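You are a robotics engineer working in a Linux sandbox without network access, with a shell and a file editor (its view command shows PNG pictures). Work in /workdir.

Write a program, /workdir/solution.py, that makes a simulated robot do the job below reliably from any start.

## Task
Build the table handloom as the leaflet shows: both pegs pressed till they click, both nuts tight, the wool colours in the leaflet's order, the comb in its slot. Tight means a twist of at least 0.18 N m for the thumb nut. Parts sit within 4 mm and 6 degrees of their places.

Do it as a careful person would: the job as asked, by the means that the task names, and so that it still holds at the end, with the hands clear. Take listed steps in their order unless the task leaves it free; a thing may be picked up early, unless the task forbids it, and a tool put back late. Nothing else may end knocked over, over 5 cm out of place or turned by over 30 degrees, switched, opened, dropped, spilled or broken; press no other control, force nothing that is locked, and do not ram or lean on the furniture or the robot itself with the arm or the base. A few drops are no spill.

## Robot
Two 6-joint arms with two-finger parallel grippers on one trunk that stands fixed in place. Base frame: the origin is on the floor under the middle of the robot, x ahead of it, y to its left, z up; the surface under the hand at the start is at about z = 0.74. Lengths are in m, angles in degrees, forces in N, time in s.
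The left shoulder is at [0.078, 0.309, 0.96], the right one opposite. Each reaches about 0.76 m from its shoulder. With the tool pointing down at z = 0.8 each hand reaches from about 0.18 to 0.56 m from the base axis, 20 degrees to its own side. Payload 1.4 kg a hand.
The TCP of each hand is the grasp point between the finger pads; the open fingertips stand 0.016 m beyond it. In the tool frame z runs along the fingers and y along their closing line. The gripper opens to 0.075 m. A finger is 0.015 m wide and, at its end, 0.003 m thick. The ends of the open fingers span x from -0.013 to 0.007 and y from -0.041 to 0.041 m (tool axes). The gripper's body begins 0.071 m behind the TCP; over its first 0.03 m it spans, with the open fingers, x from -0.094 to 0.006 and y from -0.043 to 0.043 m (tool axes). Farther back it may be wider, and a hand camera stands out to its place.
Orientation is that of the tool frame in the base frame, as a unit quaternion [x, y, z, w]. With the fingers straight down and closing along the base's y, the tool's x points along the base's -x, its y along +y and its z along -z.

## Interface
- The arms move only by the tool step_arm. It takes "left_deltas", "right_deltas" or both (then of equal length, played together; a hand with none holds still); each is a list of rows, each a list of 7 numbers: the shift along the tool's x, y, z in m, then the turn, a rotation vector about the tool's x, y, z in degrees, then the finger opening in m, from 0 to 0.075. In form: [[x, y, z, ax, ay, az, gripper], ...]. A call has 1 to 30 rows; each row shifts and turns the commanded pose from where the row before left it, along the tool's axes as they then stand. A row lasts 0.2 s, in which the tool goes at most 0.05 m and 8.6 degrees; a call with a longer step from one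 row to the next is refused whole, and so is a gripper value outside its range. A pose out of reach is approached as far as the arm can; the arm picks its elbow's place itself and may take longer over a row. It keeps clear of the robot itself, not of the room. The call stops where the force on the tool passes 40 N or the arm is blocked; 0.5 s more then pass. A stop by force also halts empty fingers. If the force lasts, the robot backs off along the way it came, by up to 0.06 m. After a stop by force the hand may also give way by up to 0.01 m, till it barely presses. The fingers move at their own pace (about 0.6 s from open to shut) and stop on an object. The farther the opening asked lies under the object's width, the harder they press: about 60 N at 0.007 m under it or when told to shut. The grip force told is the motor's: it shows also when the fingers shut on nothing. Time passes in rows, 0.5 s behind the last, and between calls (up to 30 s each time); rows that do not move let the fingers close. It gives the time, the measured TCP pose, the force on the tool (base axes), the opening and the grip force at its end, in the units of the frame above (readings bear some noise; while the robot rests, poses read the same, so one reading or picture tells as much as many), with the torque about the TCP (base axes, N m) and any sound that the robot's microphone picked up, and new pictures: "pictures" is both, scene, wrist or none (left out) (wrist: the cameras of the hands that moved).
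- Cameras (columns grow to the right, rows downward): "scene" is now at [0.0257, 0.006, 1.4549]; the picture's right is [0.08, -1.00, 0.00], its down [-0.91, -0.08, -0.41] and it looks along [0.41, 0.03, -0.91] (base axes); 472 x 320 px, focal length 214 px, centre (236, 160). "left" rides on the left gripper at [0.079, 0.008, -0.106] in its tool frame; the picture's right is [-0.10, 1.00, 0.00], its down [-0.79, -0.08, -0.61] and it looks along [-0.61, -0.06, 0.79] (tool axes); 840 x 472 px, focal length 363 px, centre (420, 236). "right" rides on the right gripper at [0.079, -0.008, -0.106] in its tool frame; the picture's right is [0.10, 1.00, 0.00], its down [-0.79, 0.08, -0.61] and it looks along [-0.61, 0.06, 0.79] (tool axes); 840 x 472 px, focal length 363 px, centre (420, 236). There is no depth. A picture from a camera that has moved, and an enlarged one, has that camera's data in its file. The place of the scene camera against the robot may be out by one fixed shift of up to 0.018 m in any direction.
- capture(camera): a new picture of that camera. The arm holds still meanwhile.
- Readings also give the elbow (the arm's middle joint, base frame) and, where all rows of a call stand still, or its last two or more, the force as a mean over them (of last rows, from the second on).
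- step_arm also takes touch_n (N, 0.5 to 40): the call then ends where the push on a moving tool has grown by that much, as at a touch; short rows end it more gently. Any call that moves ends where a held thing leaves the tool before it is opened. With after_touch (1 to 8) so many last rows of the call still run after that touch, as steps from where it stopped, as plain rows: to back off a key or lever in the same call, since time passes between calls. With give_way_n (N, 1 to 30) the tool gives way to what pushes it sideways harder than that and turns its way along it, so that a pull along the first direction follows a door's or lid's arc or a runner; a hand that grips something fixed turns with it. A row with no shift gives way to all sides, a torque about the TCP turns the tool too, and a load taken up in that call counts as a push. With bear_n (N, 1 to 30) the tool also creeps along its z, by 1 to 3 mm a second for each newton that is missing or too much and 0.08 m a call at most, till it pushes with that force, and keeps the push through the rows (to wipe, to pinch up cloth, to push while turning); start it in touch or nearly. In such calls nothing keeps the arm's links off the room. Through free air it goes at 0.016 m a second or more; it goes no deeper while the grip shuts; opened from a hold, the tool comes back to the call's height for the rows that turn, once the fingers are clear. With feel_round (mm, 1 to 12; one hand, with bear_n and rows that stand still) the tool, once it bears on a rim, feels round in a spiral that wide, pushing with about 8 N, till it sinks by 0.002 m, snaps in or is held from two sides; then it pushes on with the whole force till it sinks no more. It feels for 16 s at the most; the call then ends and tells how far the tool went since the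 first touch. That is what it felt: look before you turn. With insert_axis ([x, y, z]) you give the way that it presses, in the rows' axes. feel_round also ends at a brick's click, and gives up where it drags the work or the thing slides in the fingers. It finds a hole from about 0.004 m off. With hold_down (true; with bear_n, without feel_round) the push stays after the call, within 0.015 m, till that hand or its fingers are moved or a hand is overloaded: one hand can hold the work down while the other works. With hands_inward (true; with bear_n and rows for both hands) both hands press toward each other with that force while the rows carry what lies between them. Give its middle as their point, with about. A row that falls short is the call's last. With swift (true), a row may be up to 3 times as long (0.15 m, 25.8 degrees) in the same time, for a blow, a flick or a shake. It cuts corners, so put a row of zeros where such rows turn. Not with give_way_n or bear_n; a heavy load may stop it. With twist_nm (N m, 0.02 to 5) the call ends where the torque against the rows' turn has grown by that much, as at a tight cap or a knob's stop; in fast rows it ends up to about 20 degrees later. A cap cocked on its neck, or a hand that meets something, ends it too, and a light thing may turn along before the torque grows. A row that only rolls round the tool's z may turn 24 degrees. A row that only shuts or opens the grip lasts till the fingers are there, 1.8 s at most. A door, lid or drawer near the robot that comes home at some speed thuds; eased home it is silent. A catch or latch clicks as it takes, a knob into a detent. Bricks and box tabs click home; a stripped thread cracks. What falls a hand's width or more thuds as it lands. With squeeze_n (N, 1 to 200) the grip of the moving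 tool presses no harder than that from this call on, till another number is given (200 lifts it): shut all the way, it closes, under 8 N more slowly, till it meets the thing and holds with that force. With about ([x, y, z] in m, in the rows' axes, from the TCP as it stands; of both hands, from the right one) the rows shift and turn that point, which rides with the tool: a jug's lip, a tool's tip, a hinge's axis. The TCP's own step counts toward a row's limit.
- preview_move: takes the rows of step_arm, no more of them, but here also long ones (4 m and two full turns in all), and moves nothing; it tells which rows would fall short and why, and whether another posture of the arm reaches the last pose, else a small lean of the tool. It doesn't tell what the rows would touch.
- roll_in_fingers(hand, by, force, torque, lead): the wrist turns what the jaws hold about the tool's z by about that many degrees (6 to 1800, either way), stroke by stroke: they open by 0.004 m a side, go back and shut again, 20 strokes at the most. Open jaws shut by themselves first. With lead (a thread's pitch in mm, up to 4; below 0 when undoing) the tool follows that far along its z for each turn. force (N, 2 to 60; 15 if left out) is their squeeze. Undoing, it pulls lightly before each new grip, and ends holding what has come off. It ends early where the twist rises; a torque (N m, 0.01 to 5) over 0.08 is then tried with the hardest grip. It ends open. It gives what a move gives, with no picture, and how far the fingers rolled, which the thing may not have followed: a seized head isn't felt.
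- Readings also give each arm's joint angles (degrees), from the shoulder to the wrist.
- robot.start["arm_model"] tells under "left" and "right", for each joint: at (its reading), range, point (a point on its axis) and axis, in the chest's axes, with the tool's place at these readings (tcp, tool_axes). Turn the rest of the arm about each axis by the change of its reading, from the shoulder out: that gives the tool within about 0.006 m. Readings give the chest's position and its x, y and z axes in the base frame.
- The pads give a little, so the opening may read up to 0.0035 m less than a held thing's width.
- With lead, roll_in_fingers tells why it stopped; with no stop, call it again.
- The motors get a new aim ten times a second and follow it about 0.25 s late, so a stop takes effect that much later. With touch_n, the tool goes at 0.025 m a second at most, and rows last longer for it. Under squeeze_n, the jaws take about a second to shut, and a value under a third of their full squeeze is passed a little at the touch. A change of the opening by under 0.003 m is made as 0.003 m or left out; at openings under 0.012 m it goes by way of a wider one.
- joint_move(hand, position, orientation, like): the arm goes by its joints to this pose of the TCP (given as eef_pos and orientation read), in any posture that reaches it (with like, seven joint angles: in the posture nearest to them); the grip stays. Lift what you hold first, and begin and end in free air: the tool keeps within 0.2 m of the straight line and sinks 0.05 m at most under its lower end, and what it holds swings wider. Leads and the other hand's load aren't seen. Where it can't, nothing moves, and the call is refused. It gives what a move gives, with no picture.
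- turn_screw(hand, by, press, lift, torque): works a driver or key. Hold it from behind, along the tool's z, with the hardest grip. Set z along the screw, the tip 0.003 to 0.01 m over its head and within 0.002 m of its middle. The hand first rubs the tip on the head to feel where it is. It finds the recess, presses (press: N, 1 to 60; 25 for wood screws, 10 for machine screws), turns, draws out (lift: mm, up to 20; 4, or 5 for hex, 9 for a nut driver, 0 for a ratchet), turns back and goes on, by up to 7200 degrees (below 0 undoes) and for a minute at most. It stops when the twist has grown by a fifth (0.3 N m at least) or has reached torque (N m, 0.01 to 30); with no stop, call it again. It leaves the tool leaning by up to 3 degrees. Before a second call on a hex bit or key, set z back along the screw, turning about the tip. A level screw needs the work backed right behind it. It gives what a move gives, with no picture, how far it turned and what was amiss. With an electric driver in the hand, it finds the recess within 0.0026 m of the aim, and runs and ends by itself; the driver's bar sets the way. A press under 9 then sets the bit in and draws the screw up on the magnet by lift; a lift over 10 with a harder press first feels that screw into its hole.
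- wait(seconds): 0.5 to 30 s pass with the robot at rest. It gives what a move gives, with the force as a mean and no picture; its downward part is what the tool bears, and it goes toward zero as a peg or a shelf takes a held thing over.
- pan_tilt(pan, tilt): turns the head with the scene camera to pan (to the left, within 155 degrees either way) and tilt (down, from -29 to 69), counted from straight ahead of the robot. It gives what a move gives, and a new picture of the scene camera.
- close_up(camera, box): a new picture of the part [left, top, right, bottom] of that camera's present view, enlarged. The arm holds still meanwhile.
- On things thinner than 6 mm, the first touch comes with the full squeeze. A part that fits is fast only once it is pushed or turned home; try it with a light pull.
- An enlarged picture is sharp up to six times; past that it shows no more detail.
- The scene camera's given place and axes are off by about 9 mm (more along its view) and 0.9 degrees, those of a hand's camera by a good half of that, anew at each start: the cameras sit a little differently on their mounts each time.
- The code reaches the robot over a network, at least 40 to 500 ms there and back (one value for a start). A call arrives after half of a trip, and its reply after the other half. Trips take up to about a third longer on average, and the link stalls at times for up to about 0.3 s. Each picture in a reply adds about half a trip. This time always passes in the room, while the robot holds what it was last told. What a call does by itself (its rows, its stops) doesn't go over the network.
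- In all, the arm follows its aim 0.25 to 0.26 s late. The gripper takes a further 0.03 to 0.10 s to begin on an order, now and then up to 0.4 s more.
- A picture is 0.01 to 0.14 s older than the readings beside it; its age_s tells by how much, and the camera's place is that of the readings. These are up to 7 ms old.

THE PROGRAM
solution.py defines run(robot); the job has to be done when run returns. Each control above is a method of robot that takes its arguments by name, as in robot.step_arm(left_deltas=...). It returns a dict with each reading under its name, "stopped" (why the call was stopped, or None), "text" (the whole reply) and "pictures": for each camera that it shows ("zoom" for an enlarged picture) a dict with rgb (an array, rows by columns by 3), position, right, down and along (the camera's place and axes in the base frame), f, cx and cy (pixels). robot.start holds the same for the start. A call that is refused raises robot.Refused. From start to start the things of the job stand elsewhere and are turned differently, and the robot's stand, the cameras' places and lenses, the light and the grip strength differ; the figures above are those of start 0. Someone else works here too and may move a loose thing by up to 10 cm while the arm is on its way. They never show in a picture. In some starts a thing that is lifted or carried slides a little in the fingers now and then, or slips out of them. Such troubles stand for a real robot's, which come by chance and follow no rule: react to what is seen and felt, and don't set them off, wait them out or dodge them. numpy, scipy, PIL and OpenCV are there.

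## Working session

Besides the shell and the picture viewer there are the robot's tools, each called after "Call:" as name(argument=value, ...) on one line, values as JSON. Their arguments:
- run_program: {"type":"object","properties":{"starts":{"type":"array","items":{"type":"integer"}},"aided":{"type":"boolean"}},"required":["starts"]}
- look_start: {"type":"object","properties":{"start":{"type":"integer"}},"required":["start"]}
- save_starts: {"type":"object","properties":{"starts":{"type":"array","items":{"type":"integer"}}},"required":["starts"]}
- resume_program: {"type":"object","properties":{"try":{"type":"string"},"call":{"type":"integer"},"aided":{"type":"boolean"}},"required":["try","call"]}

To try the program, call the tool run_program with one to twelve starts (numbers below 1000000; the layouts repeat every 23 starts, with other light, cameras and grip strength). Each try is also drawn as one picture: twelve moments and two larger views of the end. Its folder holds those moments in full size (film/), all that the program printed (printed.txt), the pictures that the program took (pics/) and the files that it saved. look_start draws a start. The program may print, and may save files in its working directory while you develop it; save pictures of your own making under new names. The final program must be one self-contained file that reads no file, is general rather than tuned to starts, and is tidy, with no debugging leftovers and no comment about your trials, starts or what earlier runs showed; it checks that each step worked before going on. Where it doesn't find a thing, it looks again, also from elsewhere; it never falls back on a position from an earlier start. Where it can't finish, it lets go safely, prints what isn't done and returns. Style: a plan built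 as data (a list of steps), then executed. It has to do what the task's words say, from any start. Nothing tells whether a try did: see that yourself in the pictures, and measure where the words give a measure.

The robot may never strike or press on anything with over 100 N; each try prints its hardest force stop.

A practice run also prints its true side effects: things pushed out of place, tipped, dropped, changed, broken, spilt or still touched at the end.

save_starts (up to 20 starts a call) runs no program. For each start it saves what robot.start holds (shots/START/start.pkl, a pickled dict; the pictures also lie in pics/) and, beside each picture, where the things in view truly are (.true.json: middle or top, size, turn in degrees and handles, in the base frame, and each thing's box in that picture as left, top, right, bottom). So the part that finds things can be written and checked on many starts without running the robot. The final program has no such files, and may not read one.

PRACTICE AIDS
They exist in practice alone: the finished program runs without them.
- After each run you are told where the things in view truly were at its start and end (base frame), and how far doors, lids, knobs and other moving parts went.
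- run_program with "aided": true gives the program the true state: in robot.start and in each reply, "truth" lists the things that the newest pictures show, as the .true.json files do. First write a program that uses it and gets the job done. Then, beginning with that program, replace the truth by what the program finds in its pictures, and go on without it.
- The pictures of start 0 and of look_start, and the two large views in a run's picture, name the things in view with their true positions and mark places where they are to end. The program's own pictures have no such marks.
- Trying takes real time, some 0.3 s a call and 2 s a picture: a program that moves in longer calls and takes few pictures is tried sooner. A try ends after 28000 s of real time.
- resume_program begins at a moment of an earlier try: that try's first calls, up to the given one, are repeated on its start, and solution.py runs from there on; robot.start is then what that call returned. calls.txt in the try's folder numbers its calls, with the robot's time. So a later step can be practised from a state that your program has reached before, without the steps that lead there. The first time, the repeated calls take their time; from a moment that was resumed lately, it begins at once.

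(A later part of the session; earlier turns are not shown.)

```bash
cd /workdir && cat src/75_fitter.py src/80_builder.py src/90_plan.py
```

```text
# ---------------------------------------------------------------- steering parts home

class Fitter(Hands):
    """Steers a held part into its place by sight: its own hand's camera, the other hand's and the head's."""

    def __init__(self, robot, kit):
        super().__init__(robot, kit)
        self.placed = {}    # the fitted parts, by the names of their places
        self.job = None     # the part that is on its way in, its goal and the name of its place
        self.focus = None   # the point that the cameras attend to

    def views(self, part):
        near = [arm for arm in self.arms if norm(arm.T[:3, 3] - self.focus) < .3]
        return [arm.lens.view(self.focus[None], .1) for arm in near] + [self.head.view(np.vstack([part.points, self.focus]))]

    def offset(self, part, goal):
        """Looks, and tells how far the part is from its goal."""
        match = self.look(self.views(part), part)
        if not match:
            raise Missing(part)
        counts, shares = np.transpose([match.share(p) for p in (self.base, *self.placed.values())])
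        if counts @ shares < max(15, .5 * counts.sum()):
            raise Missing(self.base)
        return gap(goal(), part.T)

    def align(self, part, goal, way, within=.0006, tries=3):
        """Steers the held part to its goal, shifted by the way."""
        for nth in range(tries + 1):
            e = self.offset(part, goal) - np.r_[way, 0, 0, 0]
            if nth == tries or norm(e[:2]) < 1.4 * within and abs(e[2]) < 3 * within and norm(e[3:]) < 20 * within:
                break
            self.check(part.carrier, part.carrier.settle(shift(*way) @ goal() @ inv(part.rel), within, 6, part.rel))
        if norm(e[:3]) > .006:
            raise Trouble(f'the {part.name} cannot be brought over its place')

    def enter(self, part, goal, rim, depth):
        """Lowers the held part by that depth past the rim. Where it lands on the rim, it is eased across to the hole."""
        arm, trim = part.carrier, np.zeros(6)
        self.check(arm, arm.follow([shift(z=rim - depth) @ goal() @ inv(part.rel)], .002, 1., free=False))
        for force in np.minimum(.6 * np.arange(1, 10), 3):
            e = self.offset(part, goal)
            if e[2] < rim - .6 * depth:
                return True
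            if norm(e[:2]) > .005:
                break
            trim -= e * (1, 1, 0, .5, .5, .5)
            T = shift(z=e[2] - .002) @ goal()
            self.check(arm, arm.press(nudge(T, trim) @ inv(part.rel), T[:3, 3], -UP * force, .004))
        self.check(arm, arm.follow([shift(z=rim + .008) @ goal() @ inv(part.rel)], .006, 2., free=False))
        return False

    def insert(self, part, goal, rim, depth=.005):
        self.align(part, goal, UP * (rim + .008), .0015, 1)
        for _ in range(4):
            self.align(part, goal, UP * (rim + .003))
            if self.enter(part, goal, rim, depth):
                return
        raise Trouble(f'the {part.name} does not go in')

    def work_in(self, part, goal, rim):
        """Lowers the held part on to a rim that is too close a fit to be steered past, and sways it there till it sinks."""
        arm, phase = part.carrier, np.arange(1, 25) * np.pi / 6
        sway = np.c_[1.4 * np.sin(phase), .8 * np.sin(phase / 2 + .5) * np.sin(phase / 4), -np.ones(24)] @ self.base.T[:3, :3].T
        self.check(arm, arm.follow([goal() @ inv(part.rel)], .004, 1., free=False))
        for force in (1.3, 1.8, 2.4, 2.8, 3.2, 3.2):
            height = self.offset(part, goal)[2]
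            if height < rim / 2:
                break
            T = shift(z=min(height, rim) - .002) @ goal()
            self.check(arm, arm.press(T @ inv(part.rel), T[:3, 3], force * sway, .004))

    def lower(self, part, goal, forces, click=False, slack=.002):
        """Brings the held part down to its goal, pressing with these forces in turn till it is there, or till it clicks.

        It may stay short of it by the slack, from where it slides home by itself.
        """
        arm = part.carrier
        self.check(arm, arm.follow([goal() @ inv(part.rel)], .004, 1., free=False))
        for force in forces:
            reply = arm.press(shift(z=gap(goal(), part.T)[2]) @ goal() @ inv(part.rel), part.T[:3, 3], -UP * force)
            self.check(arm, reply)
            clicked = click and re.search('heard.*(snap|click)', reply['text'])
            short = 0 if clicked else self.offset(part, goal)[2]
            if clicked or short < .0013 and not click:
                break
        self.check(arm, arm.follow([arm.T], .01, 2., free=False))
        if short > slack:
            raise Trouble(f'the {part.name} does not go home')

    def loose(self, kind, colour=None):
        """The part of that kind to be fitted next."""
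        parts = [part for part in self.parts if part.kind == kind and not part.fitted and colour in (None, part.colour)]
        seen = [part for part in parts if part in self.known]
        if not seen:
            raise Missing(parts[0])
        return min(seen, key=lambda part: (not part.carrier, norm(part.middle - self.base.middle)))

    @contextlib.contextmanager
    def placing(self, name, part, place, way, upright=1., focus=(0, 0, 0), drop=0.):
        """Fetches the part, carries it to the start of its way in and sets the other hand to watch.

        Yields the part's goal. Once the caller has seated it there, lets go; it may then slide down by the drop.
        """
        alike, way = ALIKE[part.kind], [shift(*self.base.T[:3, :3] @ w) for w in way]
        station = Station(self, part, [shift(z=drop) @ place() @ T for T in alike], way, .012, upright)
        turned = alike[self.fetch(part, station)]
        arm, goal = part.carrier, lambda: shift(z=drop) @ place() @ turned
        coming = [W @ goal() @ inv(part.rel) for W in [*way, SAME]]
        self.job = part, lambda: place() @ turned, name
        self.focus = apply(way[-1] @ shift(z=drop) @ place(), np.multiply(focus, (1, -arm.sign, 1)))
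        self.travel(arm, shift(z=.005) @ coming[0])
        self.watch(self.other(arm), self.focus, (coming[-1] @ arm.lens.rel)[:3, 3], [coming[-1] @ shift(z=-BACK)] + coming)
        try:
            yield goal
        except Trouble:
            offset = gap(goal(), part.T)[:2]
            nearest = np.argmin([norm(W[:2, 3] - offset) for W in way])
            arm.exit = [W @ goal() @ inv(part.rel) for W in way[nearest::-1]]
            raise
        part.put(self.base, shift(z=-drop) @ part.T, 1, 1)
        self.let_go(arm, part)
        if not self.confirm():
            raise Trouble(f'the {part.name} has not stayed in its place')

    def over_goal(self, part, goal, _):
        """Whether the part was last known to be where it may have come to sit at its goal."""
        return part in self.lost or norm(gap(goal(), part.T)[:2]) < .025

    def confirm(self):
        """Looks for the part of the job at its goal. If it sits there, it counts as fitted from now on."""
        part, goal, name = self.job
        rod = part.kind in ('beam', 'heddle')
        part.put(self.base, goal(), 1, (.6, 6 if rod else .6, .6))
        part.leeway = spread((1.5, 1.5, 5), (2, 15 if rod else 2, 1))
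        if not self.look(self.views(part), part):
            part.lose()
            return False
        e = gap(goal(), part.T)
        if norm(e[:3]) > .0037 or norm(e[3:] - rod * (e[3:] @ part.T[:3, 1]) * part.T[:3, 1]) > .07:
            return False
        part.put(self.base, part.T, *SETTLED.get(part.kind, (0, 0)))
        part.fitted, self.placed[name], self.job = True, part, None
        return True


# ---------------------------------------------------------------- the steps

class Builder(Fitter):
    """The steps of the job. A side is 1 for left and -1 for right."""

    def know_hands(self):
        for arm in self.arms:
            self.know_hand(arm)
        if self.lost:
            self.search()

    # The base

    def parking(self):
        """A pose for the base on bare cloth, square to the robot and near enough for both hands to work from above."""
        survey, base, step = self.survey, self.base, .003
        grid, back = survey.grid(step, TABLE), inv(self.base.T)
        under = base.shape.hides(apply(back, grid.reshape(-1, 3) + UP * .001), (back @ self.head.T)[:3, 3], .008)
        free = cv2.medianBlur((survey.cloth(grid) | under.reshape(grid.shape[:2])).astype(np.uint8), 5)
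        nearest = min(part.middle[0] for part in self.known)
        for margin in (.025, .012, .004):
            size = (2 * (np.array([.078 + .012, .132 + margin]) / step).astype(int) + 1)
            spots = grid[(cv2.erode(free, np.ones(size, np.uint8), borderValue=0) > 0) & (grid[..., 0] > max(nearest, .375))]
            if len(spots) and spots[:, 0].min() < .47:
                return shift(*spots[np.argmin(spots[:, 0] + .4 * np.abs(spots[:, 1]))])
        raise Trouble('there is no room for the base within reach')

    def pin_grips(self, end):
        """Grips on the base's two pins that both hands can keep on its way to that pose."""
        grips = []
        for arm in self.arms:
            stations = [Station(self, self.base, [T], [], self.PLAY, .3) for T in (self.base.T, end)]
            pin = Grips.at([((PEG_X, arm.sign * PEG_Y, .048), ROUND, .0078, 0)]).off_floor(self.base.T, TABLE + DECK)
            skin = arm.gripper(.03).skin
            pin = pin[np.flatnonzero((arm.sign * (pin.G[:, 1] @ np.c_[skin, np.ones(len(skin))].T)).min(1) > .015)]
            grips.append(stations[1].best(arm, pin, stations[0], 4.)[1])
        return grips

    def both(self, paths):
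        """Moves both hands at once, through as many poses each."""
        reply = run_rows(self.robot, **{arm.side + '_deltas': arm.rows([arm.reading_for(T) for T in path], .05, 8.5)
                                        for arm, path in zip(self.arms, paths)})
        for arm in self.arms:
            arm.after(reply)
        for arm in self.arms:
            self.check(arm, reply)

    def slide_base(self, goal):
        """With a hand on each pin, slides the base to the goal, and eases off again."""
        base = self.base
        holds, aim = [inv(base.T) @ arm.T for arm in self.arms], base.T
        for _ in range(3):
            way = gap(base.T, goal) * (1, 1, 0, 0, 0, 1)
            if norm(way[:2]) > .004 or abs(way[5]) > .02:
                path = between(aim, nudge(aim, way), .012, 2)[:30]
                self.both([[T @ G for T in path] for G in holds])
                left, right = (apply(arm.T @ inv(G), (PEG_X, arm.sign * PEG_Y, 0)) for arm, G in zip(self.arms, holds))
                x, y, _ = left - right
                base.lay(shift(*(left + right)[:2] / 2, TABLE) @ turn('z', np.degrees(np.arctan2(-x, y))) @ shift(-PEG_X), 3, 2)
                aim = path[-1]
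        self.both([[nudge(aim @ G, gap(aim @ G, arm.T) * k) for k in (.3, .6, .9)] for arm, G in zip(self.arms, holds)])

    def draw_base(self):
        """Brings the base to where both hands reach all of the loom."""
        base, goal = self.base, self.parking()
        for _ in range(5):
            way = gap(base.T, goal) * (1, 1, 0, 0, 0, 1)
            if norm(way[:2]) < .015 and abs(way[5]) < .09:
                return
            for share in (1, .6, .3):
                end = nudge(base.T, way * share)
                grips = self.pin_grips(end)
                if all(grips):
                    break
            else:
                raise Trouble('the base cannot be reached')
            for arm, grip in zip(self.arms, grips):
                self.reach(arm, base, grip)
                self.pinch(arm, base, grip, 30)
            self.slide_base(end)
            for arm in self.arms:
                self.let_go(arm, base)
            if not self.look([arm.lens.view() for arm in self.arms], base):
                raise Missing(base)
            base.lay(base.T, 1, .7)
        raise Trouble('the base does not come along')

    # The parts

    def span(self, point):
        """The pose of something that reaches from this point of one upright to that of the other."""
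        left, right = (apply(self.placed['upright', side].T, point) for side in (1, -1))
        y = unit(left - right)
        x = unit(np.cross(y, UP))
        return pose(np.c_[x, y, np.cross(x, y)], (left + right) / 2)

    def stand_upright(self, side):
        part, place = self.loose('upright'), lambda: self.base.T @ shift(POST_X, side * POST_Y, FOOT)
        with self.placing(('upright', side), part, place, [(0, 0, .045)]) as goal:
            self.insert(part, goal, DECK - FOOT)
            self.lower(part, goal, (2, 4, 7))

    def press_peg(self, side):
        part, place = self.loose('peg'), lambda: self.base.T @ shift(PEG_X, side * PEG_Y, DECK)
        with self.placing(('peg', side), part, place, [(0, 0, .035)], upright=10) as goal:
            self.insert(part, goal, .018)
            self.lower(part, goal, (4, 8, 14, 20, 28), click=True, slack=.0013)

    def hang_rod(self, kind, level):
        part, place = self.loose(kind), lambda: self.span((SEAT_X, 0, SEATS[level] + .005))
        way = np.array([(-.045, 0, .05), (-.033, 0, .02), (0, 0, .02)])
        with self.placing(('rod', level), part, place, way, focus=(0, .1, 0)) as goal:
            self.align(part, goal, self.base.T[:3, :3] @ way[0], .0015, 2)
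            for w in way[1:] @ self.base.T[:3, :3].T:
                self.check(part.carrier, part.carrier.follow([shift(*w) @ goal() @ inv(part.rel)], .008, 2.))
                self.align(part, goal, w, .0009)
            self.lower(part, goal, (1, 2, 3))

    def lay_rail(self):
        part, place = self.loose('rail'), lambda: self.span((0, 0, POST))
        with self.placing(('rail', 0), part, place, [(0, 0, .043)], focus=(0, POST_Y, 0)) as goal:
            self.insert(part, goal, STUD)
            self.lower(part, goal, (2, 4, 7))

    def nut_seat(self, side):
        return self.placed['upright', side].T @ shift(z=POST + RAIL)

    def set_nut(self, side):
        part, place = self.loose('nut'), lambda: self.nut_seat(side) @ shift(z=THREAD)
        with self.placing(('nut', side), part, place, [(0, 0, .022)]) as goal:
            self.insert(part, goal, STUD - RAIL - THREAD, .004)
            self.lower(part, goal, (1, 2, 4))

    def set_bobbin(self, colour, pin):
        part, rail = self.loose('bobbin', colour), self.placed['rail', 0]
        place = lambda: rail.T @ shift(0, PIN_Y[pin] * np.sign(rail.rel[1, 1]), RAIL)
        with self.placing(('bobbin', pin), part, place, [(0, 0, .032)], drop=.01) as goal:
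            self.insert(part, goal, .016)
            self.lower(part, goal, (.5, 1.5, 3), slack=.009)

    def slot_comb(self):
        part, place = self.loose('comb'), lambda: self.base.T @ shift(SLOT_X, 0, DECK - SLOT)
        with self.placing(('comb', 0), part, place, [(0, 0, SLOT + .018)]) as goal:
            self.insert(part, goal, SLOT)
            self.work_in(part, goal, SPINE)
            self.lower(part, goal, (1.5, 3, 6))

    # Turning a nut

    def nut_grip(self, arm, nut, seat):
        """A grip from which the hand can turn the nut, and by how many degrees."""
        grips = Grips.at([((0, 0, .019), ROUND, .0292, 0)], [(.002, 0)])
        for stroke in (96, 64, 40):
            way = [shift(z=THREAD) @ seat @ turn('z', -a) @ inv(seat) for a in np.linspace(0, stroke, 4)]
            grip = Station(self, nut, [seat], way, .012, 12).best(arm, grips, limit=4.)[1]
            if grip:
                return grip.G[0], stroke
        raise Trouble('the nut cannot be reached')

    def wring(self, arm, hand):
        """Turns the snug nut on with a hard grip, little by little, and tells whether its twist has become high enough."""
        idle, twists = arm.torque[2], [0.]
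        arm.grip(0., squeeze_n=60)
        for degrees in range(3, 52, 3):
            arm.send(arm.rows([arm.reading_for(hand(degrees))], .02, 1.5) + arm.still(2))
            twists.append(arm.torque[2] - idle)
            if min(twists[-2:]) > 2 * TIGHT:
                break
        arm.follow([arm.T], free=False)
        return sorted(twists)[-2] > 1.6 * TIGHT

    def tighten_nut(self, side):
        """Runs the nut down its stud stroke by stroke, then tightens it."""
        nut, arm, seat = self.placed['nut', side], self.arms[side < 0], lambda: self.nut_seat(side)
        G, stroke = self.nut_grip(arm, nut, seat())
        hand = lambda degrees: seat() @ shift(z=height) @ turn('z', -degrees) @ G
        height, angles, snug = gap(seat(), nut.T)[2], np.arange(8, stroke + 1, 8), False
        self.focus, arm.opening = seat()[:3, 3], .041
        self.travel(self.other(arm), self.other(arm).home)
        self.travel(arm, hand(0) @ shift(z=-BACK))
        nut.put(self.base, nut.T, (.4, .4, 1), (.4, .4, 0))
        self.offset(nut, seat)
        arm.settle(hand(0) @ shift(z=-BACK / 2), .001, 3)
        arm.exit = [hand(0) @ shift(z=-BACK)]
        for nth in range(int(360 / stroke * 10)):
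            self.check(arm, arm.settle(hand(0), .001, 2))
            if snug or nth % 3 == 0:
                height = max(self.offset(nut, seat)[2], 0)
                arm.settle(hand(0), .001, 2)
            if snug and height < .4 * THREAD and self.wring(arm, hand):
                nut.put(self.base, nut.T, 0, 0)
                return self.let_go(arm, nut)
            # till the thread has caught, the nut is pressed down lightly as it turns
            pushes = 3 * (height > THREAD - .0006) * np.sin(np.pi * angles / stroke) ** 2
            path = [arm.pressing(hand(a), nut.T[:3, 3], -UP * push) for a, push in zip(angles, pushes)]
            if not snug:
                arm.opening = 0.
                snug = bool(arm.send(arm.still(2) + arm.rows(path, .02, 8.5) + arm.still(), squeeze_n=20, twist_nm=.15)['stopped'])
                height = max(height - PITCH * stroke / 360, 0)
            else:
                snug = False
            turned = angle((inv(seat()) @ arm.T @ inv(G))[:3, 0], X)
            arm.opening = .041
            arm.send(arm.still() + arm.rows([arm.reading_for(hand(a)) for a in [*angles[angles < turned][::-1], 0]], .02, 8.5))
        raise Trouble('the nut does not come tight')

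    # After a trouble, and at the end

    def still_holds(self, arm):
        """Whether the part is in the fingers. If it has moved in them, it is sought anew, and if it cannot be made out, put down."""
        part = arm.held
        leeway = part.leeway
        for factor in (1, 2, 3.5):
            part.leeway = leeway * factor
            seen = self.look([arm.lens.view(), self.head.view(part.points, .04)], part)
            part.leeway = leeway
            if seen:
                return True
        return False

    def free_hand(self, arm):
        """Draws the hand back from where it was working, with its part if it still has that."""
        part = arm.held
        if part:
            arm.send(arm.still(4))
        if part and not arm.holding:
            arm.held, arm.grasped = None, 0.
            part.lose()
        elif arm.grasped and not part:
            self.let_go(arm, self.base)
        if not arm.held and arm.opening == 0:
            arm.grip(min(arm.width + .012, .075))
        arm.follow([arm.T] + arm.exit, .008, 3., free=False)
        arm.exit = []

    def recover(self, trouble):
        """Frees the hands and finds out anew where things are, so that the step can be tried again."""
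        self.troubles += 1
        if self.job and not self.over_goal(*self.job):
            self.job = None
        for arm in self.arms:
            self.free_hand(arm)
        missed = getattr(trouble, 'part', None)
        for arm in self.arms:
            if arm.held and missed is not self.base and self.still_holds(arm):
                return self.travel(self.other(arm), self.other(arm).home)
            if arm.held:
                self.put_away(arm.held)
        if self.base.rel is None or self.job and self.confirm():
            return
        if missed and missed is not self.base and not missed.fitted:
            missed.lose()
        self.job = None
        self.search()

    def inspect(self):
        """With the hands clear, looks whether all parts are still in their places."""
        for arm in self.arms:
            self.travel(arm, arm.home)
        match = self.match([self.head.view(np.vstack([part.points for part in self.placed.values()]))])
        for part in self.placed.values():
            if match.misses(part, .3):
                raise Trouble(f'the {part.name} has left its place')

    def stand_down(self):
        """Puts down what the hands hold, and takes them out of the way."""
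        for arm in self.arms:
                self.free_hand(arm)
                if arm.held:
                    self.put_away(arm.held)
        for arm in self.arms:
                if not arm.held:
                    self.travel(arm, arm.home)

    def carry_out(self, step, *arguments):
        """Does one step of the plan, trying again after a trouble."""
        count = len(self.placed)
        for tries_left in range(TRIES, 0, -1):
            try:
                return getattr(self, step)(*arguments)
            except Exception as trouble:
                if tries_left == 1:
                    raise
                    self.recover(trouble)
            if len(self.placed) > count:
                return


# ---------------------------------------------------------------- the plan

LEFT, RIGHT = 1, -1
WOOLS = ['red', 'blue', 'cream', 'green', 'yellow', 'black']   # the leaflet's order, from left to right
TRIES = 8

# The parts, in the order in which they are looked for: what is most easily told from the rest comes first.
KIT = [('base',), ('heddle',), *[('bobbin', colour) for colour in ('red', 'blue', 'green', 'yellow', 'black', 'cream')],
       *[(kind,) for kind in ('beam', 'beam', 'rail', 'upright', 'upright', 'comb', 'nut', 'nut', 'peg', 'peg')]]

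PLAN = [
    ('take_stock',), ('know_hands',), ('draw_base',),
    ('stand_upright', LEFT), ('stand_upright', RIGHT),
    ('press_peg', LEFT), ('press_peg', RIGHT),
    ('hang_rod', 'beam', 0), ('hang_rod', 'heddle', 1), ('hang_rod', 'beam', 2),
    ('lay_rail',),
    ('set_nut', RIGHT), ('tighten_nut', RIGHT), ('set_nut', LEFT), ('tighten_nut', LEFT),
    *[('set_bobbin', colour, pin) for pin, colour in enumerate(WOOLS)],
    ('slot_comb',),
    ('inspect',),
]


def run(robot):
    builder = Builder(robot, KIT)
    for nth, step in enumerate(PLAN):
        try:
            builder.carry_out(*step)
        except Exception as trouble:
            builder.stand_down()
            print(f'Stopped: {trouble}. Not done:', *(' '.join(map(str, rest)) + ';' for rest in PLAN[nth:]))
            return
    print('The loom is built.')
```

```bash
cd /workdir && cat src/70_hands.py src/65_grips.py
```

```text
# ---------------------------------------------------------------- handling

class Hands(Bench):
    """Takes parts up, passes them from hand to hand and lets them go."""

    PLAY = .02   # how much wider than a part the fingers open to go round it

    def __init__(self, robot, kit):
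        super().__init__(robot, kit)
        self.grips = {kind: Grips.at(pinches) for kind, pinches in PINCHES.items()}
        self.doubted = set()   # the parts that have been missed in passing
        self.troubles = 0

    def opening(self, arm, part, width, T, play):
        """The opening with which the fingers, going to or from T, keep clearest both of the part and of all else."""
        other = self.other(arm)
        obstacles = Obstacles(self.fixtures(part) + [(other.gripper(), other.T)])
        room = lambda w: obstacles.clearance([(arm.gripper(w), T @ shift(z=-back)) for back in (0, BACK)])
        return float(max(np.minimum(width + np.linspace(play, .007, 5), .075), key=lambda w: min((w - width) / 2, room(w) + .002)))

    def reach(self, arm, part, grip):
        """Brings the open fingers round the part, looking on the way whether it and its neighbours are still there."""
        G, other = grip.G[0], self.other(arm)
        arm.opening = self.opening(arm, part, grip.widths[0], part.T @ G, self.PLAY)
        self.travel(arm, part.T @ G @ shift(z=-BACK))
        planned = part.T
        for back in (BACK, BACK / 2):
            arm.settle(part.T @ G @ shift(z=-back), .002, 2)
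            views = [a.lens.view() for a in ([arm, other] if part.carrier else [arm])]
            match = self.look(views + ([self.head.view(part.points, .05)] if back == BACK else []), part)
            if not match:
                raise Missing(part)
            if norm(gap(planned, part.T)[:3]) > .015:
                raise Trouble(f'the {part.name} has been moved')
            for near in set(self.known) - self.doubted - {part}:
                if not near.fitted and match.misses(near, .35, arm.lens):
                    self.doubted.add(near)
                    raise Missing(near)
        arm.settle(part.T @ G @ shift(z=-BACK / 2), .0015, 2)
        goal = part.T @ G
        arm.exit = [goal @ shift(z=-BACK)]
        self.check(arm, arm.follow([goal], .008, 3., free=False))
        if norm(gap(arm.T, goal)[:3]) > .006:
            raise Trouble(f'the fingers do not go round the {part.name}')
        arm.settle(goal, .0015, 2)

    def pinch(self, arm, part, grip, force=60):
        """Shuts the fingers, and makes sure that they have met the part."""
        opening = arm.opening
        arm.grip(0., squeeze_n=force)
        if abs(arm.width - grip.widths[0] + .001) > .004:
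            arm.grip(opening)
            raise Trouble(f'the fingers have not got the {part.name}')
        arm.grasped, arm.exit = arm.width, []

    def take(self, arm, part, grip):
        """Grips the part, which then rides with the hand, centred and squared by the fingers."""
        try:
            self.reach(arm, part, grip)
            self.pinch(arm, part, grip)
        except Trouble as trouble:
            part.failed += [] if isinstance(trouble, Missing) else [grip]
            raise
        rel = inv(arm.T) @ part.T
        point, across = apply(rel, grip.points[0]), rel[:3, :3] @ grip.G[0, :3, 1]
        rel = nudge(rel, np.r_[-point * Y, np.cross(across, Y)], point)
        part.put(arm, arm.T @ rel, (1.5, .4, 1.5), (.8, 2, .8), point * (1, 0, 1))
        part.leeway = np.c_[spread((5, 0, 5), (0, 10, 0), rel[:3, 3] - point * (1, 0, 1)), part.lengthwise(.012)]
        arm.held, part.grip = part, grip

    def pick(self, arm, part, grip):
        part.source = np.r_[part.middle[:2], part.points[:, 2].min()]
        self.take(arm, part, grip)
        self.check(arm, arm.follow([shift(z=BACK) @ arm.T], .012))
        if not self.look([arm.lens.view()], part):
            raise Missing(part)

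    def let_go(self, arm, part):
        """Opens the fingers as far as there is room, and draws the hand back along them."""
        arm.held, arm.grasped, arm.exit, T = None, 0., [], arm.T
        arm.grip(self.opening(arm, part, arm.width + .001, T, .028))
        self.check(arm, arm.follow([T @ shift(z=-BACK)], .012))

    @staticmethod
    def present_grip(part):
        return Grips([inv(part.rel)], part.grip.points, part.grip.widths, [0])

    def meeting(self, giver, grip, part, offers, space):
        """The best of the offered grips for the other hand to take the part over by: cost, grip and the part's pose.

        The two hands' fingers stay that much space apart.
        """
        taker, rng, best = self.other(giver), np.random.default_rng(self.troubles), (np.inf, None, None)
        first = Obstacles([(giver.gripper(min(grip.widths[0] + play, .075)), grip.G[0] @ shift(z=-back))
                           for play, back in ((0, 0), (self.PLAY, 0), (self.PLAY, BACK))])
        hands = np.tile(SAME, (5000, 1, 1))
        hands[:, :3, :3] = Rotation.random(len(hands), rng).as_matrix()
        hands[:, :3, 3] = rng.uniform((self.edge + .06, -.16, .86), (.54, .16, 1.12), (len(hands), 3))
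        strain = giver.strain(hands) + giver.strain(hands @ shift(z=-BACK))
        poses, strain = hands[strain < 1] @ inv(grip.G[0]), (strain + 4 * (hands[:, 2, 3] - .86))[strain < 1]
        fixtures = Obstacles(self.fixtures(part))
        for cost, offer in offers:
            G, width = offer.G[0], min(offer.widths[0] + self.PLAY, .075)
            if cost >= best[0]:
                break
            if first.clearance([(taker.gripper(width), G @ shift(z=-back)) for back in (0, BACK)], .01, space) < space:
                continue
            total = cost + (strain + taker.strain(poses @ G) + taker.strain(poses @ G @ shift(z=-BACK))) / 2
            for i in np.argsort(total)[:25]:
                if total[i] >= best[0]:
                    break
                a, b = poses[i] @ grip.G[0], poses[i] @ G
                one, two = [(giver.gripper(.075), a)] + giver.limbs(a)[1:], [(taker.gripper(width), b)] + taker.limbs(b)[1:]
                low = min(apply(T, shape.skin)[:, 2].min() for shape, T in one + two)
                if low > TABLE + .06 and min(fixtures.clearance(one + two + [(part.shape, poses[i])], least=.025),
                                             Obstacles(one[1:]).clearance(two), Obstacles(two[1:]).clearance(one)) > .025:
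                    best = total[i], offer, poses[i]
        return best

    def offers(self, arm, part, station):
        """Grips with which this arm could bring the part to the station, the best first."""
        found = itertools.islice(station.ranked(arm, self.grips[part.kind].shunning(part.failed)), 150)
        return sorted(((cost + crowding, grip) for cost, crowding, grip, _ in found), key=lambda f: f[0])

    def hand_over(self, part, station, limit):
        """Passes the part to the other hand, and tells whether there was a way to that costs less than the limit."""
        giver = part.carrier
        taker = self.other(giver)
        offers = self.offers(taker, part, station)
        cost, grip, T = min((self.meeting(giver, self.present_grip(part), part, [(cost + extra, grip) for cost, grip in offers], space)
                             for space, extra in ((.007, 0), (.003, 1))), key=lambda found: found[0])
        if cost < limit:
            self.travel(giver, T @ inv(part.rel))
            self.take(taker, part, grip)
            self.let_go(giver, part)
            if not self.look([arm.lens.view() for arm in self.arms], part):
                raise Missing(part)
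        return cost < limit

    def first_grip(self, part, T, station, passing=False, play=PLAY, grips=None):
        """Cost, arm and grip for picking the part up at T, so that it gets to the station in that hand or by passing it on."""
        source = Station(self, part, [T], [shift(z=BACK)], play)
        grips = (grips or self.grips[part.kind]).shunning(part.failed).off_floor(T, apply(T, part.shape.skin)[:, 2].min())
        best = np.inf, None, None
        for arm in self.arms:
            cost, grip, _ = station.best(arm, grips, source, best[0])
            if grip:
                best = cost, arm, grip
        for arm in self.arms if passing and best[0] > 2.5 else []:
            offers = self.offers(self.other(arm), part, station)
            for cost, crowding, grip, _ in itertools.islice(source.ranked(arm, grips), 25):
                if offers and 1.5 + cost + crowding + offers[0][0] < best[0]:
                    cost += 1.5 + crowding + self.meeting(arm, grip, part, offers, .004 if part.kind in SMALL else .008)[0]
                    if cost < best[0]:
                        best = cost, arm, grip
        return best

    # Setting parts down on the way

    def deck_spots(self):
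        return apply(self.base.T, [(-.056, y, DECK) for y in (-.046, .046)])

    def table_spots(self, part):
        """Where the part was picked up, and places near it where the cloth is bare."""
        grid, size = self.survey.grid(.01, TABLE), int(200 * part.shape.radius) + 3
        bare = cv2.erode(self.survey.cloth(grid).astype(np.uint8), np.ones((size, size), np.uint8), borderValue=0) > 0
        spots = grid[::4, ::4][(bare & (grid[..., 0] > self.edge + .06))[::4, ::4]]
        return [part.source, *spots[np.argsort(np.linalg.norm(spots - part.middle, axis=1))[:12]]]

    def lying(self, part, spots, ways=None):
        """The free poses in which the part can be laid on these spots, in so many of the ways that it may lie."""
        poses = []
        for R, period in RESTS[part.kind][1][:ways]:
            x, y, _ = apply(R, part.shape.middle)
            rest = shift(-x, -y, -apply(R, part.shape.skin)[:, 2].min()) @ R
            poses += [shift(*spot) @ T @ rest for spot in spots for T in (SPUN[::2] if period else [SAME])]
        others = Obstacles(self.fixtures(part, self.base))
        return [T for T in poses if others.clearance([(part.shape, T)], .01, .008) > .008]

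    def halt(self, part, poses):
        """A station for setting the part down in one of these poses."""
        return Station(self, part, np.reshape([T @ U for T in poses for U in ALIKE[part.kind][::2]], (-1, 4, 4)), [shift(z=.03)], .012)

    def set_down(self, part, station):
        """Puts the held part down at the station, and tells whether the hand could reach there."""
        arm = part.carrier
        _, grip, k = station.best(arm, self.present_grip(part))
        if grip:
            T = station.poses[k]
            self.travel(arm, shift(z=.03) @ T @ inv(part.rel))
            self.look([arm.lens.view()])
            arm.settle(shift(z=.01) @ T @ inv(part.rel), .0015, 3)
            self.check(arm, arm.follow([shift(z=-.002) @ T @ inv(part.rel)], .004, 2., free=False))
            part.lay(shift(*part.T[:2, 3] - T[:2, 3]) @ T, 3, 3)
            self.let_go(arm, part)
        return bool(grip)

    def put_away(self, part):
        if not any(self.set_down(part, self.halt(part, self.lying(part, self.table_spots(part), ways))) for ways in (1, None)):
            raise Trouble(f'the {part.name} cannot be put down')

    # Getting a part to its station

    def first_move(self, part, T, station):
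        """Cost, arm, grip and halt for picking the part up at T. A small part may be stood on the base, to be taken anew."""
        move = *self.first_grip(part, T, station, part.kind not in SMALL), None
        if part.kind in SMALL and move[0] > 3.5 and not self.stands_on_deck(part, T):
            deck = self.halt(part, self.lying(part, self.deck_spots(), 1))
            move = min(move, (*self.first_grip(part, T, deck), deck), key=lambda m: m[0])
        return move

    def stands_on_deck(self, part, T):
        return any((T @ U)[2, 2] > .9 and norm((T @ U)[:3, 3] - spot) < .015 for U in ALIKE[part.kind] for spot in self.deck_spots())

    def turning_move(self, part, station):
        """The like for a part that lies the wrong way or in a tight place: its halt is to lay it where there is a move from."""
        part.source = np.r_[part.middle[:2], part.points[:, 2].min()]
        grips = Grips.at(PINCHES[part.kind] + ENDS.get(part.kind, []))
        first = lambda poses: self.first_grip(part, part.T, self.halt(part, poses), play=.009, grips=grips)
        for spot in [*self.table_spots(part)[::2], *self.deck_spots()[:2 * (part.kind in SMALL)]]:
            useful = (T for T in self.lying(part, [spot]) if first([T])[0] < 4 and self.first_move(part, T, station)[0] < 5)
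            poses = list(itertools.islice(useful, 3))
            if poses:
                return *first(poses), self.halt(part, poses)
        return np.inf, None, None, None

    def best_move(self, part, station):
        """The first move for a lying part; the more roundabout ways are tried only where the plain ones are poor."""
        moves, small = [self.first_move(part, part.T, station)], part.kind in SMALL
        if small and moves[0][0] > 4:
            moves.append((*self.first_grip(part, part.T, station, True), None))
        if all(move[0] > (5 if small else 9) for move in moves):
            moves.append(self.turning_move(part, station))
        return min(moves, key=lambda move: move[0])

    def fetch(self, part, station):
        """Gets the part into a hand that can bring it to the station, and tells in which of the poses there."""
        for _ in range(5):
            halt = None
            if not part.carrier:
                _, arm, grip, halt = self.best_move(part, station)
                if not grip:
                    break
                self.pick(arm, part, grip)
            cost, _, k = station.best(part.carrier, self.present_grip(part))
            if cost > 4 and (halt and self.set_down(part, halt) or self.hand_over(part, station, cost - 1.5)):
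                continue
            if cost < np.inf:
                return k
            self.put_away(part)
        raise Trouble(f'no hand can bring the {part.name} to its place')
# ---------------------------------------------------------------- grips

ROUND = [rot(UP * a) @ X for a in np.radians(np.arange(0, 180, 15))]
FLATS = [rot(Y * a) @ X for a in np.radians(np.arange(0, 180, 45))]
BACK = .045   # how far a hand stands back from a grip before it goes in and after it lets go

# Where a part may be pinched: the point, the closing lines, the width there, and how much that grip is disliked.
PINCHES = {
    'upright': [((-.0135, 0, z + .003), [X], .057, .1 * abs(k - 1)) for k, z in enumerate(SEATS)] + [((0, 0, .018), [X], .03, .3)]
               + [((0, 0, z), [Y], .016, abs(z - .11) * 3) for z in (.07, .11, .13, .15)],
    'rail': [((0, y, .007), [X], .0234, abs(y) * 6) for y in (-.054, -.027, 0, .027, .054)]
            + [((0, y, .007), [UP], RAIL, .8) for y in (-.085, .085)],
    'beam': [((0, y, 0), FLATS, .023, abs(y) * 10) for y in (-.085, -.045, 0, .045, .085)],
    'heddle': [((0, y, 0), FLATS, .016, abs(y) * 10) for y in (-.085, -.045, 0, .045, .085)],
    'comb': [((0, 0, z), [X, Y], .018, abs(z - .06) * 10) for z in (.046, .06, .074)] + [((0, 0, .03), [Y], .0435, 0)],
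    'nut': [((0, 0, .014), ROUND, .0292, 0), ((0, 0, .007), ROUND, .0292, 1), ((0, 0, .009), [UP], .018, 1)],
    'peg': [((0, 0, .016), ROUND, .022, 0), ((0, 0, .042), ROUND, .022, .6), ((0, 0, .0245), [UP], .049, 1)],
    'bobbin': [((0, 0, z), ROUND, .022, 0) for z in (.004, .032)] + [((0, 0, .018), [UP], .036, 1)],
}
# Pinches at ends and hooks, which a hand can take from more sides: good enough for laying a part somewhere better.
ENDS = {
    'upright': [((0, 0, POST + .015), ROUND, .006, 1.5), ((-.037, 0, SEATS[1] + .003), [UP], .0208, .5)],
    'rail': [((0, y, .007), ROUND, .032, 1) for y in (-POST_Y, POST_Y)],
    **{kind: [((0, y, 0), [rot(Y * a) @ X for a in np.radians(np.arange(0, 180, 15))], .01, 1) for y in (-.114, .114)]
       for kind in ('beam', 'heddle')},
}
# The turns that leave a part as it is.
HALF = [SAME, turn('z', 180)]
SPUN = [turn('z', a) for a in range(0, 360, 15)]
ROLLED = [T @ turn('y', a) for T in HALF for a in range(0, 360, 45)]
ALIKE = {'upright': [SAME], 'rail': HALF, 'comb': HALF, 'beam': ROLLED, 'heddle': ROLLED, 'nut': SPUN, 'peg': SPUN,
         'bobbin': SPUN + [shift(z=.036) @ turn('x', 180) @ T for T in SPUN]}


class Grips:
    """Ways to hold a part: the tool's poses in its frame, each with the pinched point, the width and a cost."""

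    def __init__(self, G, points, widths, costs):
        self.G, self.points, self.widths, self.costs = (np.array(a, float) for a in (G, points, widths, costs))

    @classmethod
    def at(cls, pinches, depths=((.002, 0), (.008, .15))):
        rows = []
        for point, axes, width, cost in pinches:
            for y in [*axes, *-np.array(axes)]:
                for a in np.radians(np.arange(0, 360, 10)):
                    z = rot(y * a) @ unit(np.cross(y, UP if abs(y[2]) < .9 else X))
                    rows += [(pose(np.c_[np.cross(y, z), y, z], point - z * depth), point, width, cost + extra)
                             for depth, extra in depths]
        return cls(*zip(*rows))

    def __getitem__(self, chosen):
        return Grips(*(a[np.atleast_1d(chosen)] for a in (self.G, self.points, self.widths, self.costs)))

    def __len__(self):
        return len(self.G)

    def shunning(self, failed):
        """The same grips, dearer the more they are like those that have failed."""
        likeness = [np.exp(-np.linalg.norm((self.G - grip.G) * (1, 1, 1, 15), axis=(1, 2))) for grip in failed]
        return Grips(self.G, self.points, self.widths, self.costs + 1.5 * sum(likeness))

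    def off_floor(self, lying, floor):
        """Those that suit the part at this pose, raised so that the fingertips clear the floor."""
        T = lying @ self.G
        tips = T[:, 2, 3] + T[:, 2, 2] * .0155 - np.abs(T[:, 2, 0]) * .008 - np.abs(T[:, 2, 1]) * (self.widths / 2 + .012)
        rise = np.maximum(floor + .0025 - tips, 0)
        T[:, 2, 3] += rise
        return Grips(inv(lying) @ T, self.points, self.widths, self.costs + 40 * rise)[np.flatnonzero(rise < .0065)]


class Station:
    """Where a hand takes or leaves a part: the poses the part may have there, and the moves it makes from there.

    The fingers need that much play round the part, and 'upright' is the cost of a level hand.
    """

    def __init__(self, bench, part, poses, way, play, upright=0.):
        self.part, self.poses, self.way, self.play, self.upright = part, np.array(poses), way, play, upright
        self.rooms = {}
        self.obstacles = Obstacles(bench.fixtures(part))

    def costs(self, arm, grips):
        """How awkward each grip is for the arm, at each pose."""
        T = self.poses @ grips.G[:, None]
        cost = np.where(T[..., 2, 2] < .3, self.upright * (1 + T[..., 2, 2]), np.inf)
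        for W, M in [(SAME, SAME), (SAME, shift(z=-BACK))] + [(W, SAME) for W in self.way]:
            good = np.isfinite(cost)
            cost[good] += arm.strain(W @ T[good] @ M) / 2
        good, skin = np.isfinite(cost), arm.gripper(.075).skin
        skin = skin[skin[:, 2] < -.05]
        skin = np.c_[skin, np.ones(len(skin))][ConvexHull(skin).vertices]
        cost[good] += np.where((T[good][:, 2] @ skin.T).min(1) < TABLE + .022, np.inf, 0)
        return cost

    def crowding(self, arm, grip, k):
        """How hemmed in the hand is with that grip, at the k-th pose: endless if it would touch something."""
        G, width = grip.G[0], grip.widths[0]
        T = self.poses[k] @ G
        key = arm, (T.round(4) + 0).tobytes(), width
        if key not in self.rooms:
            hand = arm.gripper(min(width + self.play, .075))
            room = .012 if arm.held is self.part or clearance(arm.gripper(width + .006), G, self.part.shape, SAME) > 0 else 0
            for U in [T, T @ shift(z=-BACK / 2), T @ shift(z=-BACK)] + [W @ T for W in self.way]:
                if room > .001:
                    room = self.obstacles.clearance([(hand, U)] + arm.limbs(U)[1:], room, .001)
            self.rooms[key] = (1 - room / .012) ** 2 if room > .001 else np.inf
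        return self.rooms[key]

    def ranked(self, arm, grips, costs=None, limit=np.inf):
        """The grips that work here, about the best first: cost, grip and the number of the pose."""
        costs = self.costs(arm, grips) + grips.costs[:, None] if costs is None else costs
        for flat in np.argsort(costs, None)[:min((costs < limit).sum(), 1500)]:
            i, k = np.unravel_index(flat, costs.shape)
            crowding = self.crowding(arm, grips[i], k)
            if crowding < np.inf:
                yield costs[i, k], crowding, grips[i], k

    def best(self, arm, grips, before=None, limit=np.inf):
        """The best of the grips here, and at the station before if there is one: cost, grip and the number of the pose."""
        costs, best = None, (limit, None, None)
        if before:
            first = before.costs(arm, grips)[:, 0] + grips.costs
            good = np.flatnonzero(np.isfinite(first))
            grips = grips[good]
            costs = self.costs(arm, grips) + first[good, None]
        for cost, crowding, grip, k in self.ranked(arm, grips, costs, limit):
            if cost >= best[0]:
                break
            cost += crowding + (before.crowding(arm, grip, 0) if before else 0)
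            if cost < best[0]:
                best = cost, grip, k
        return best
```

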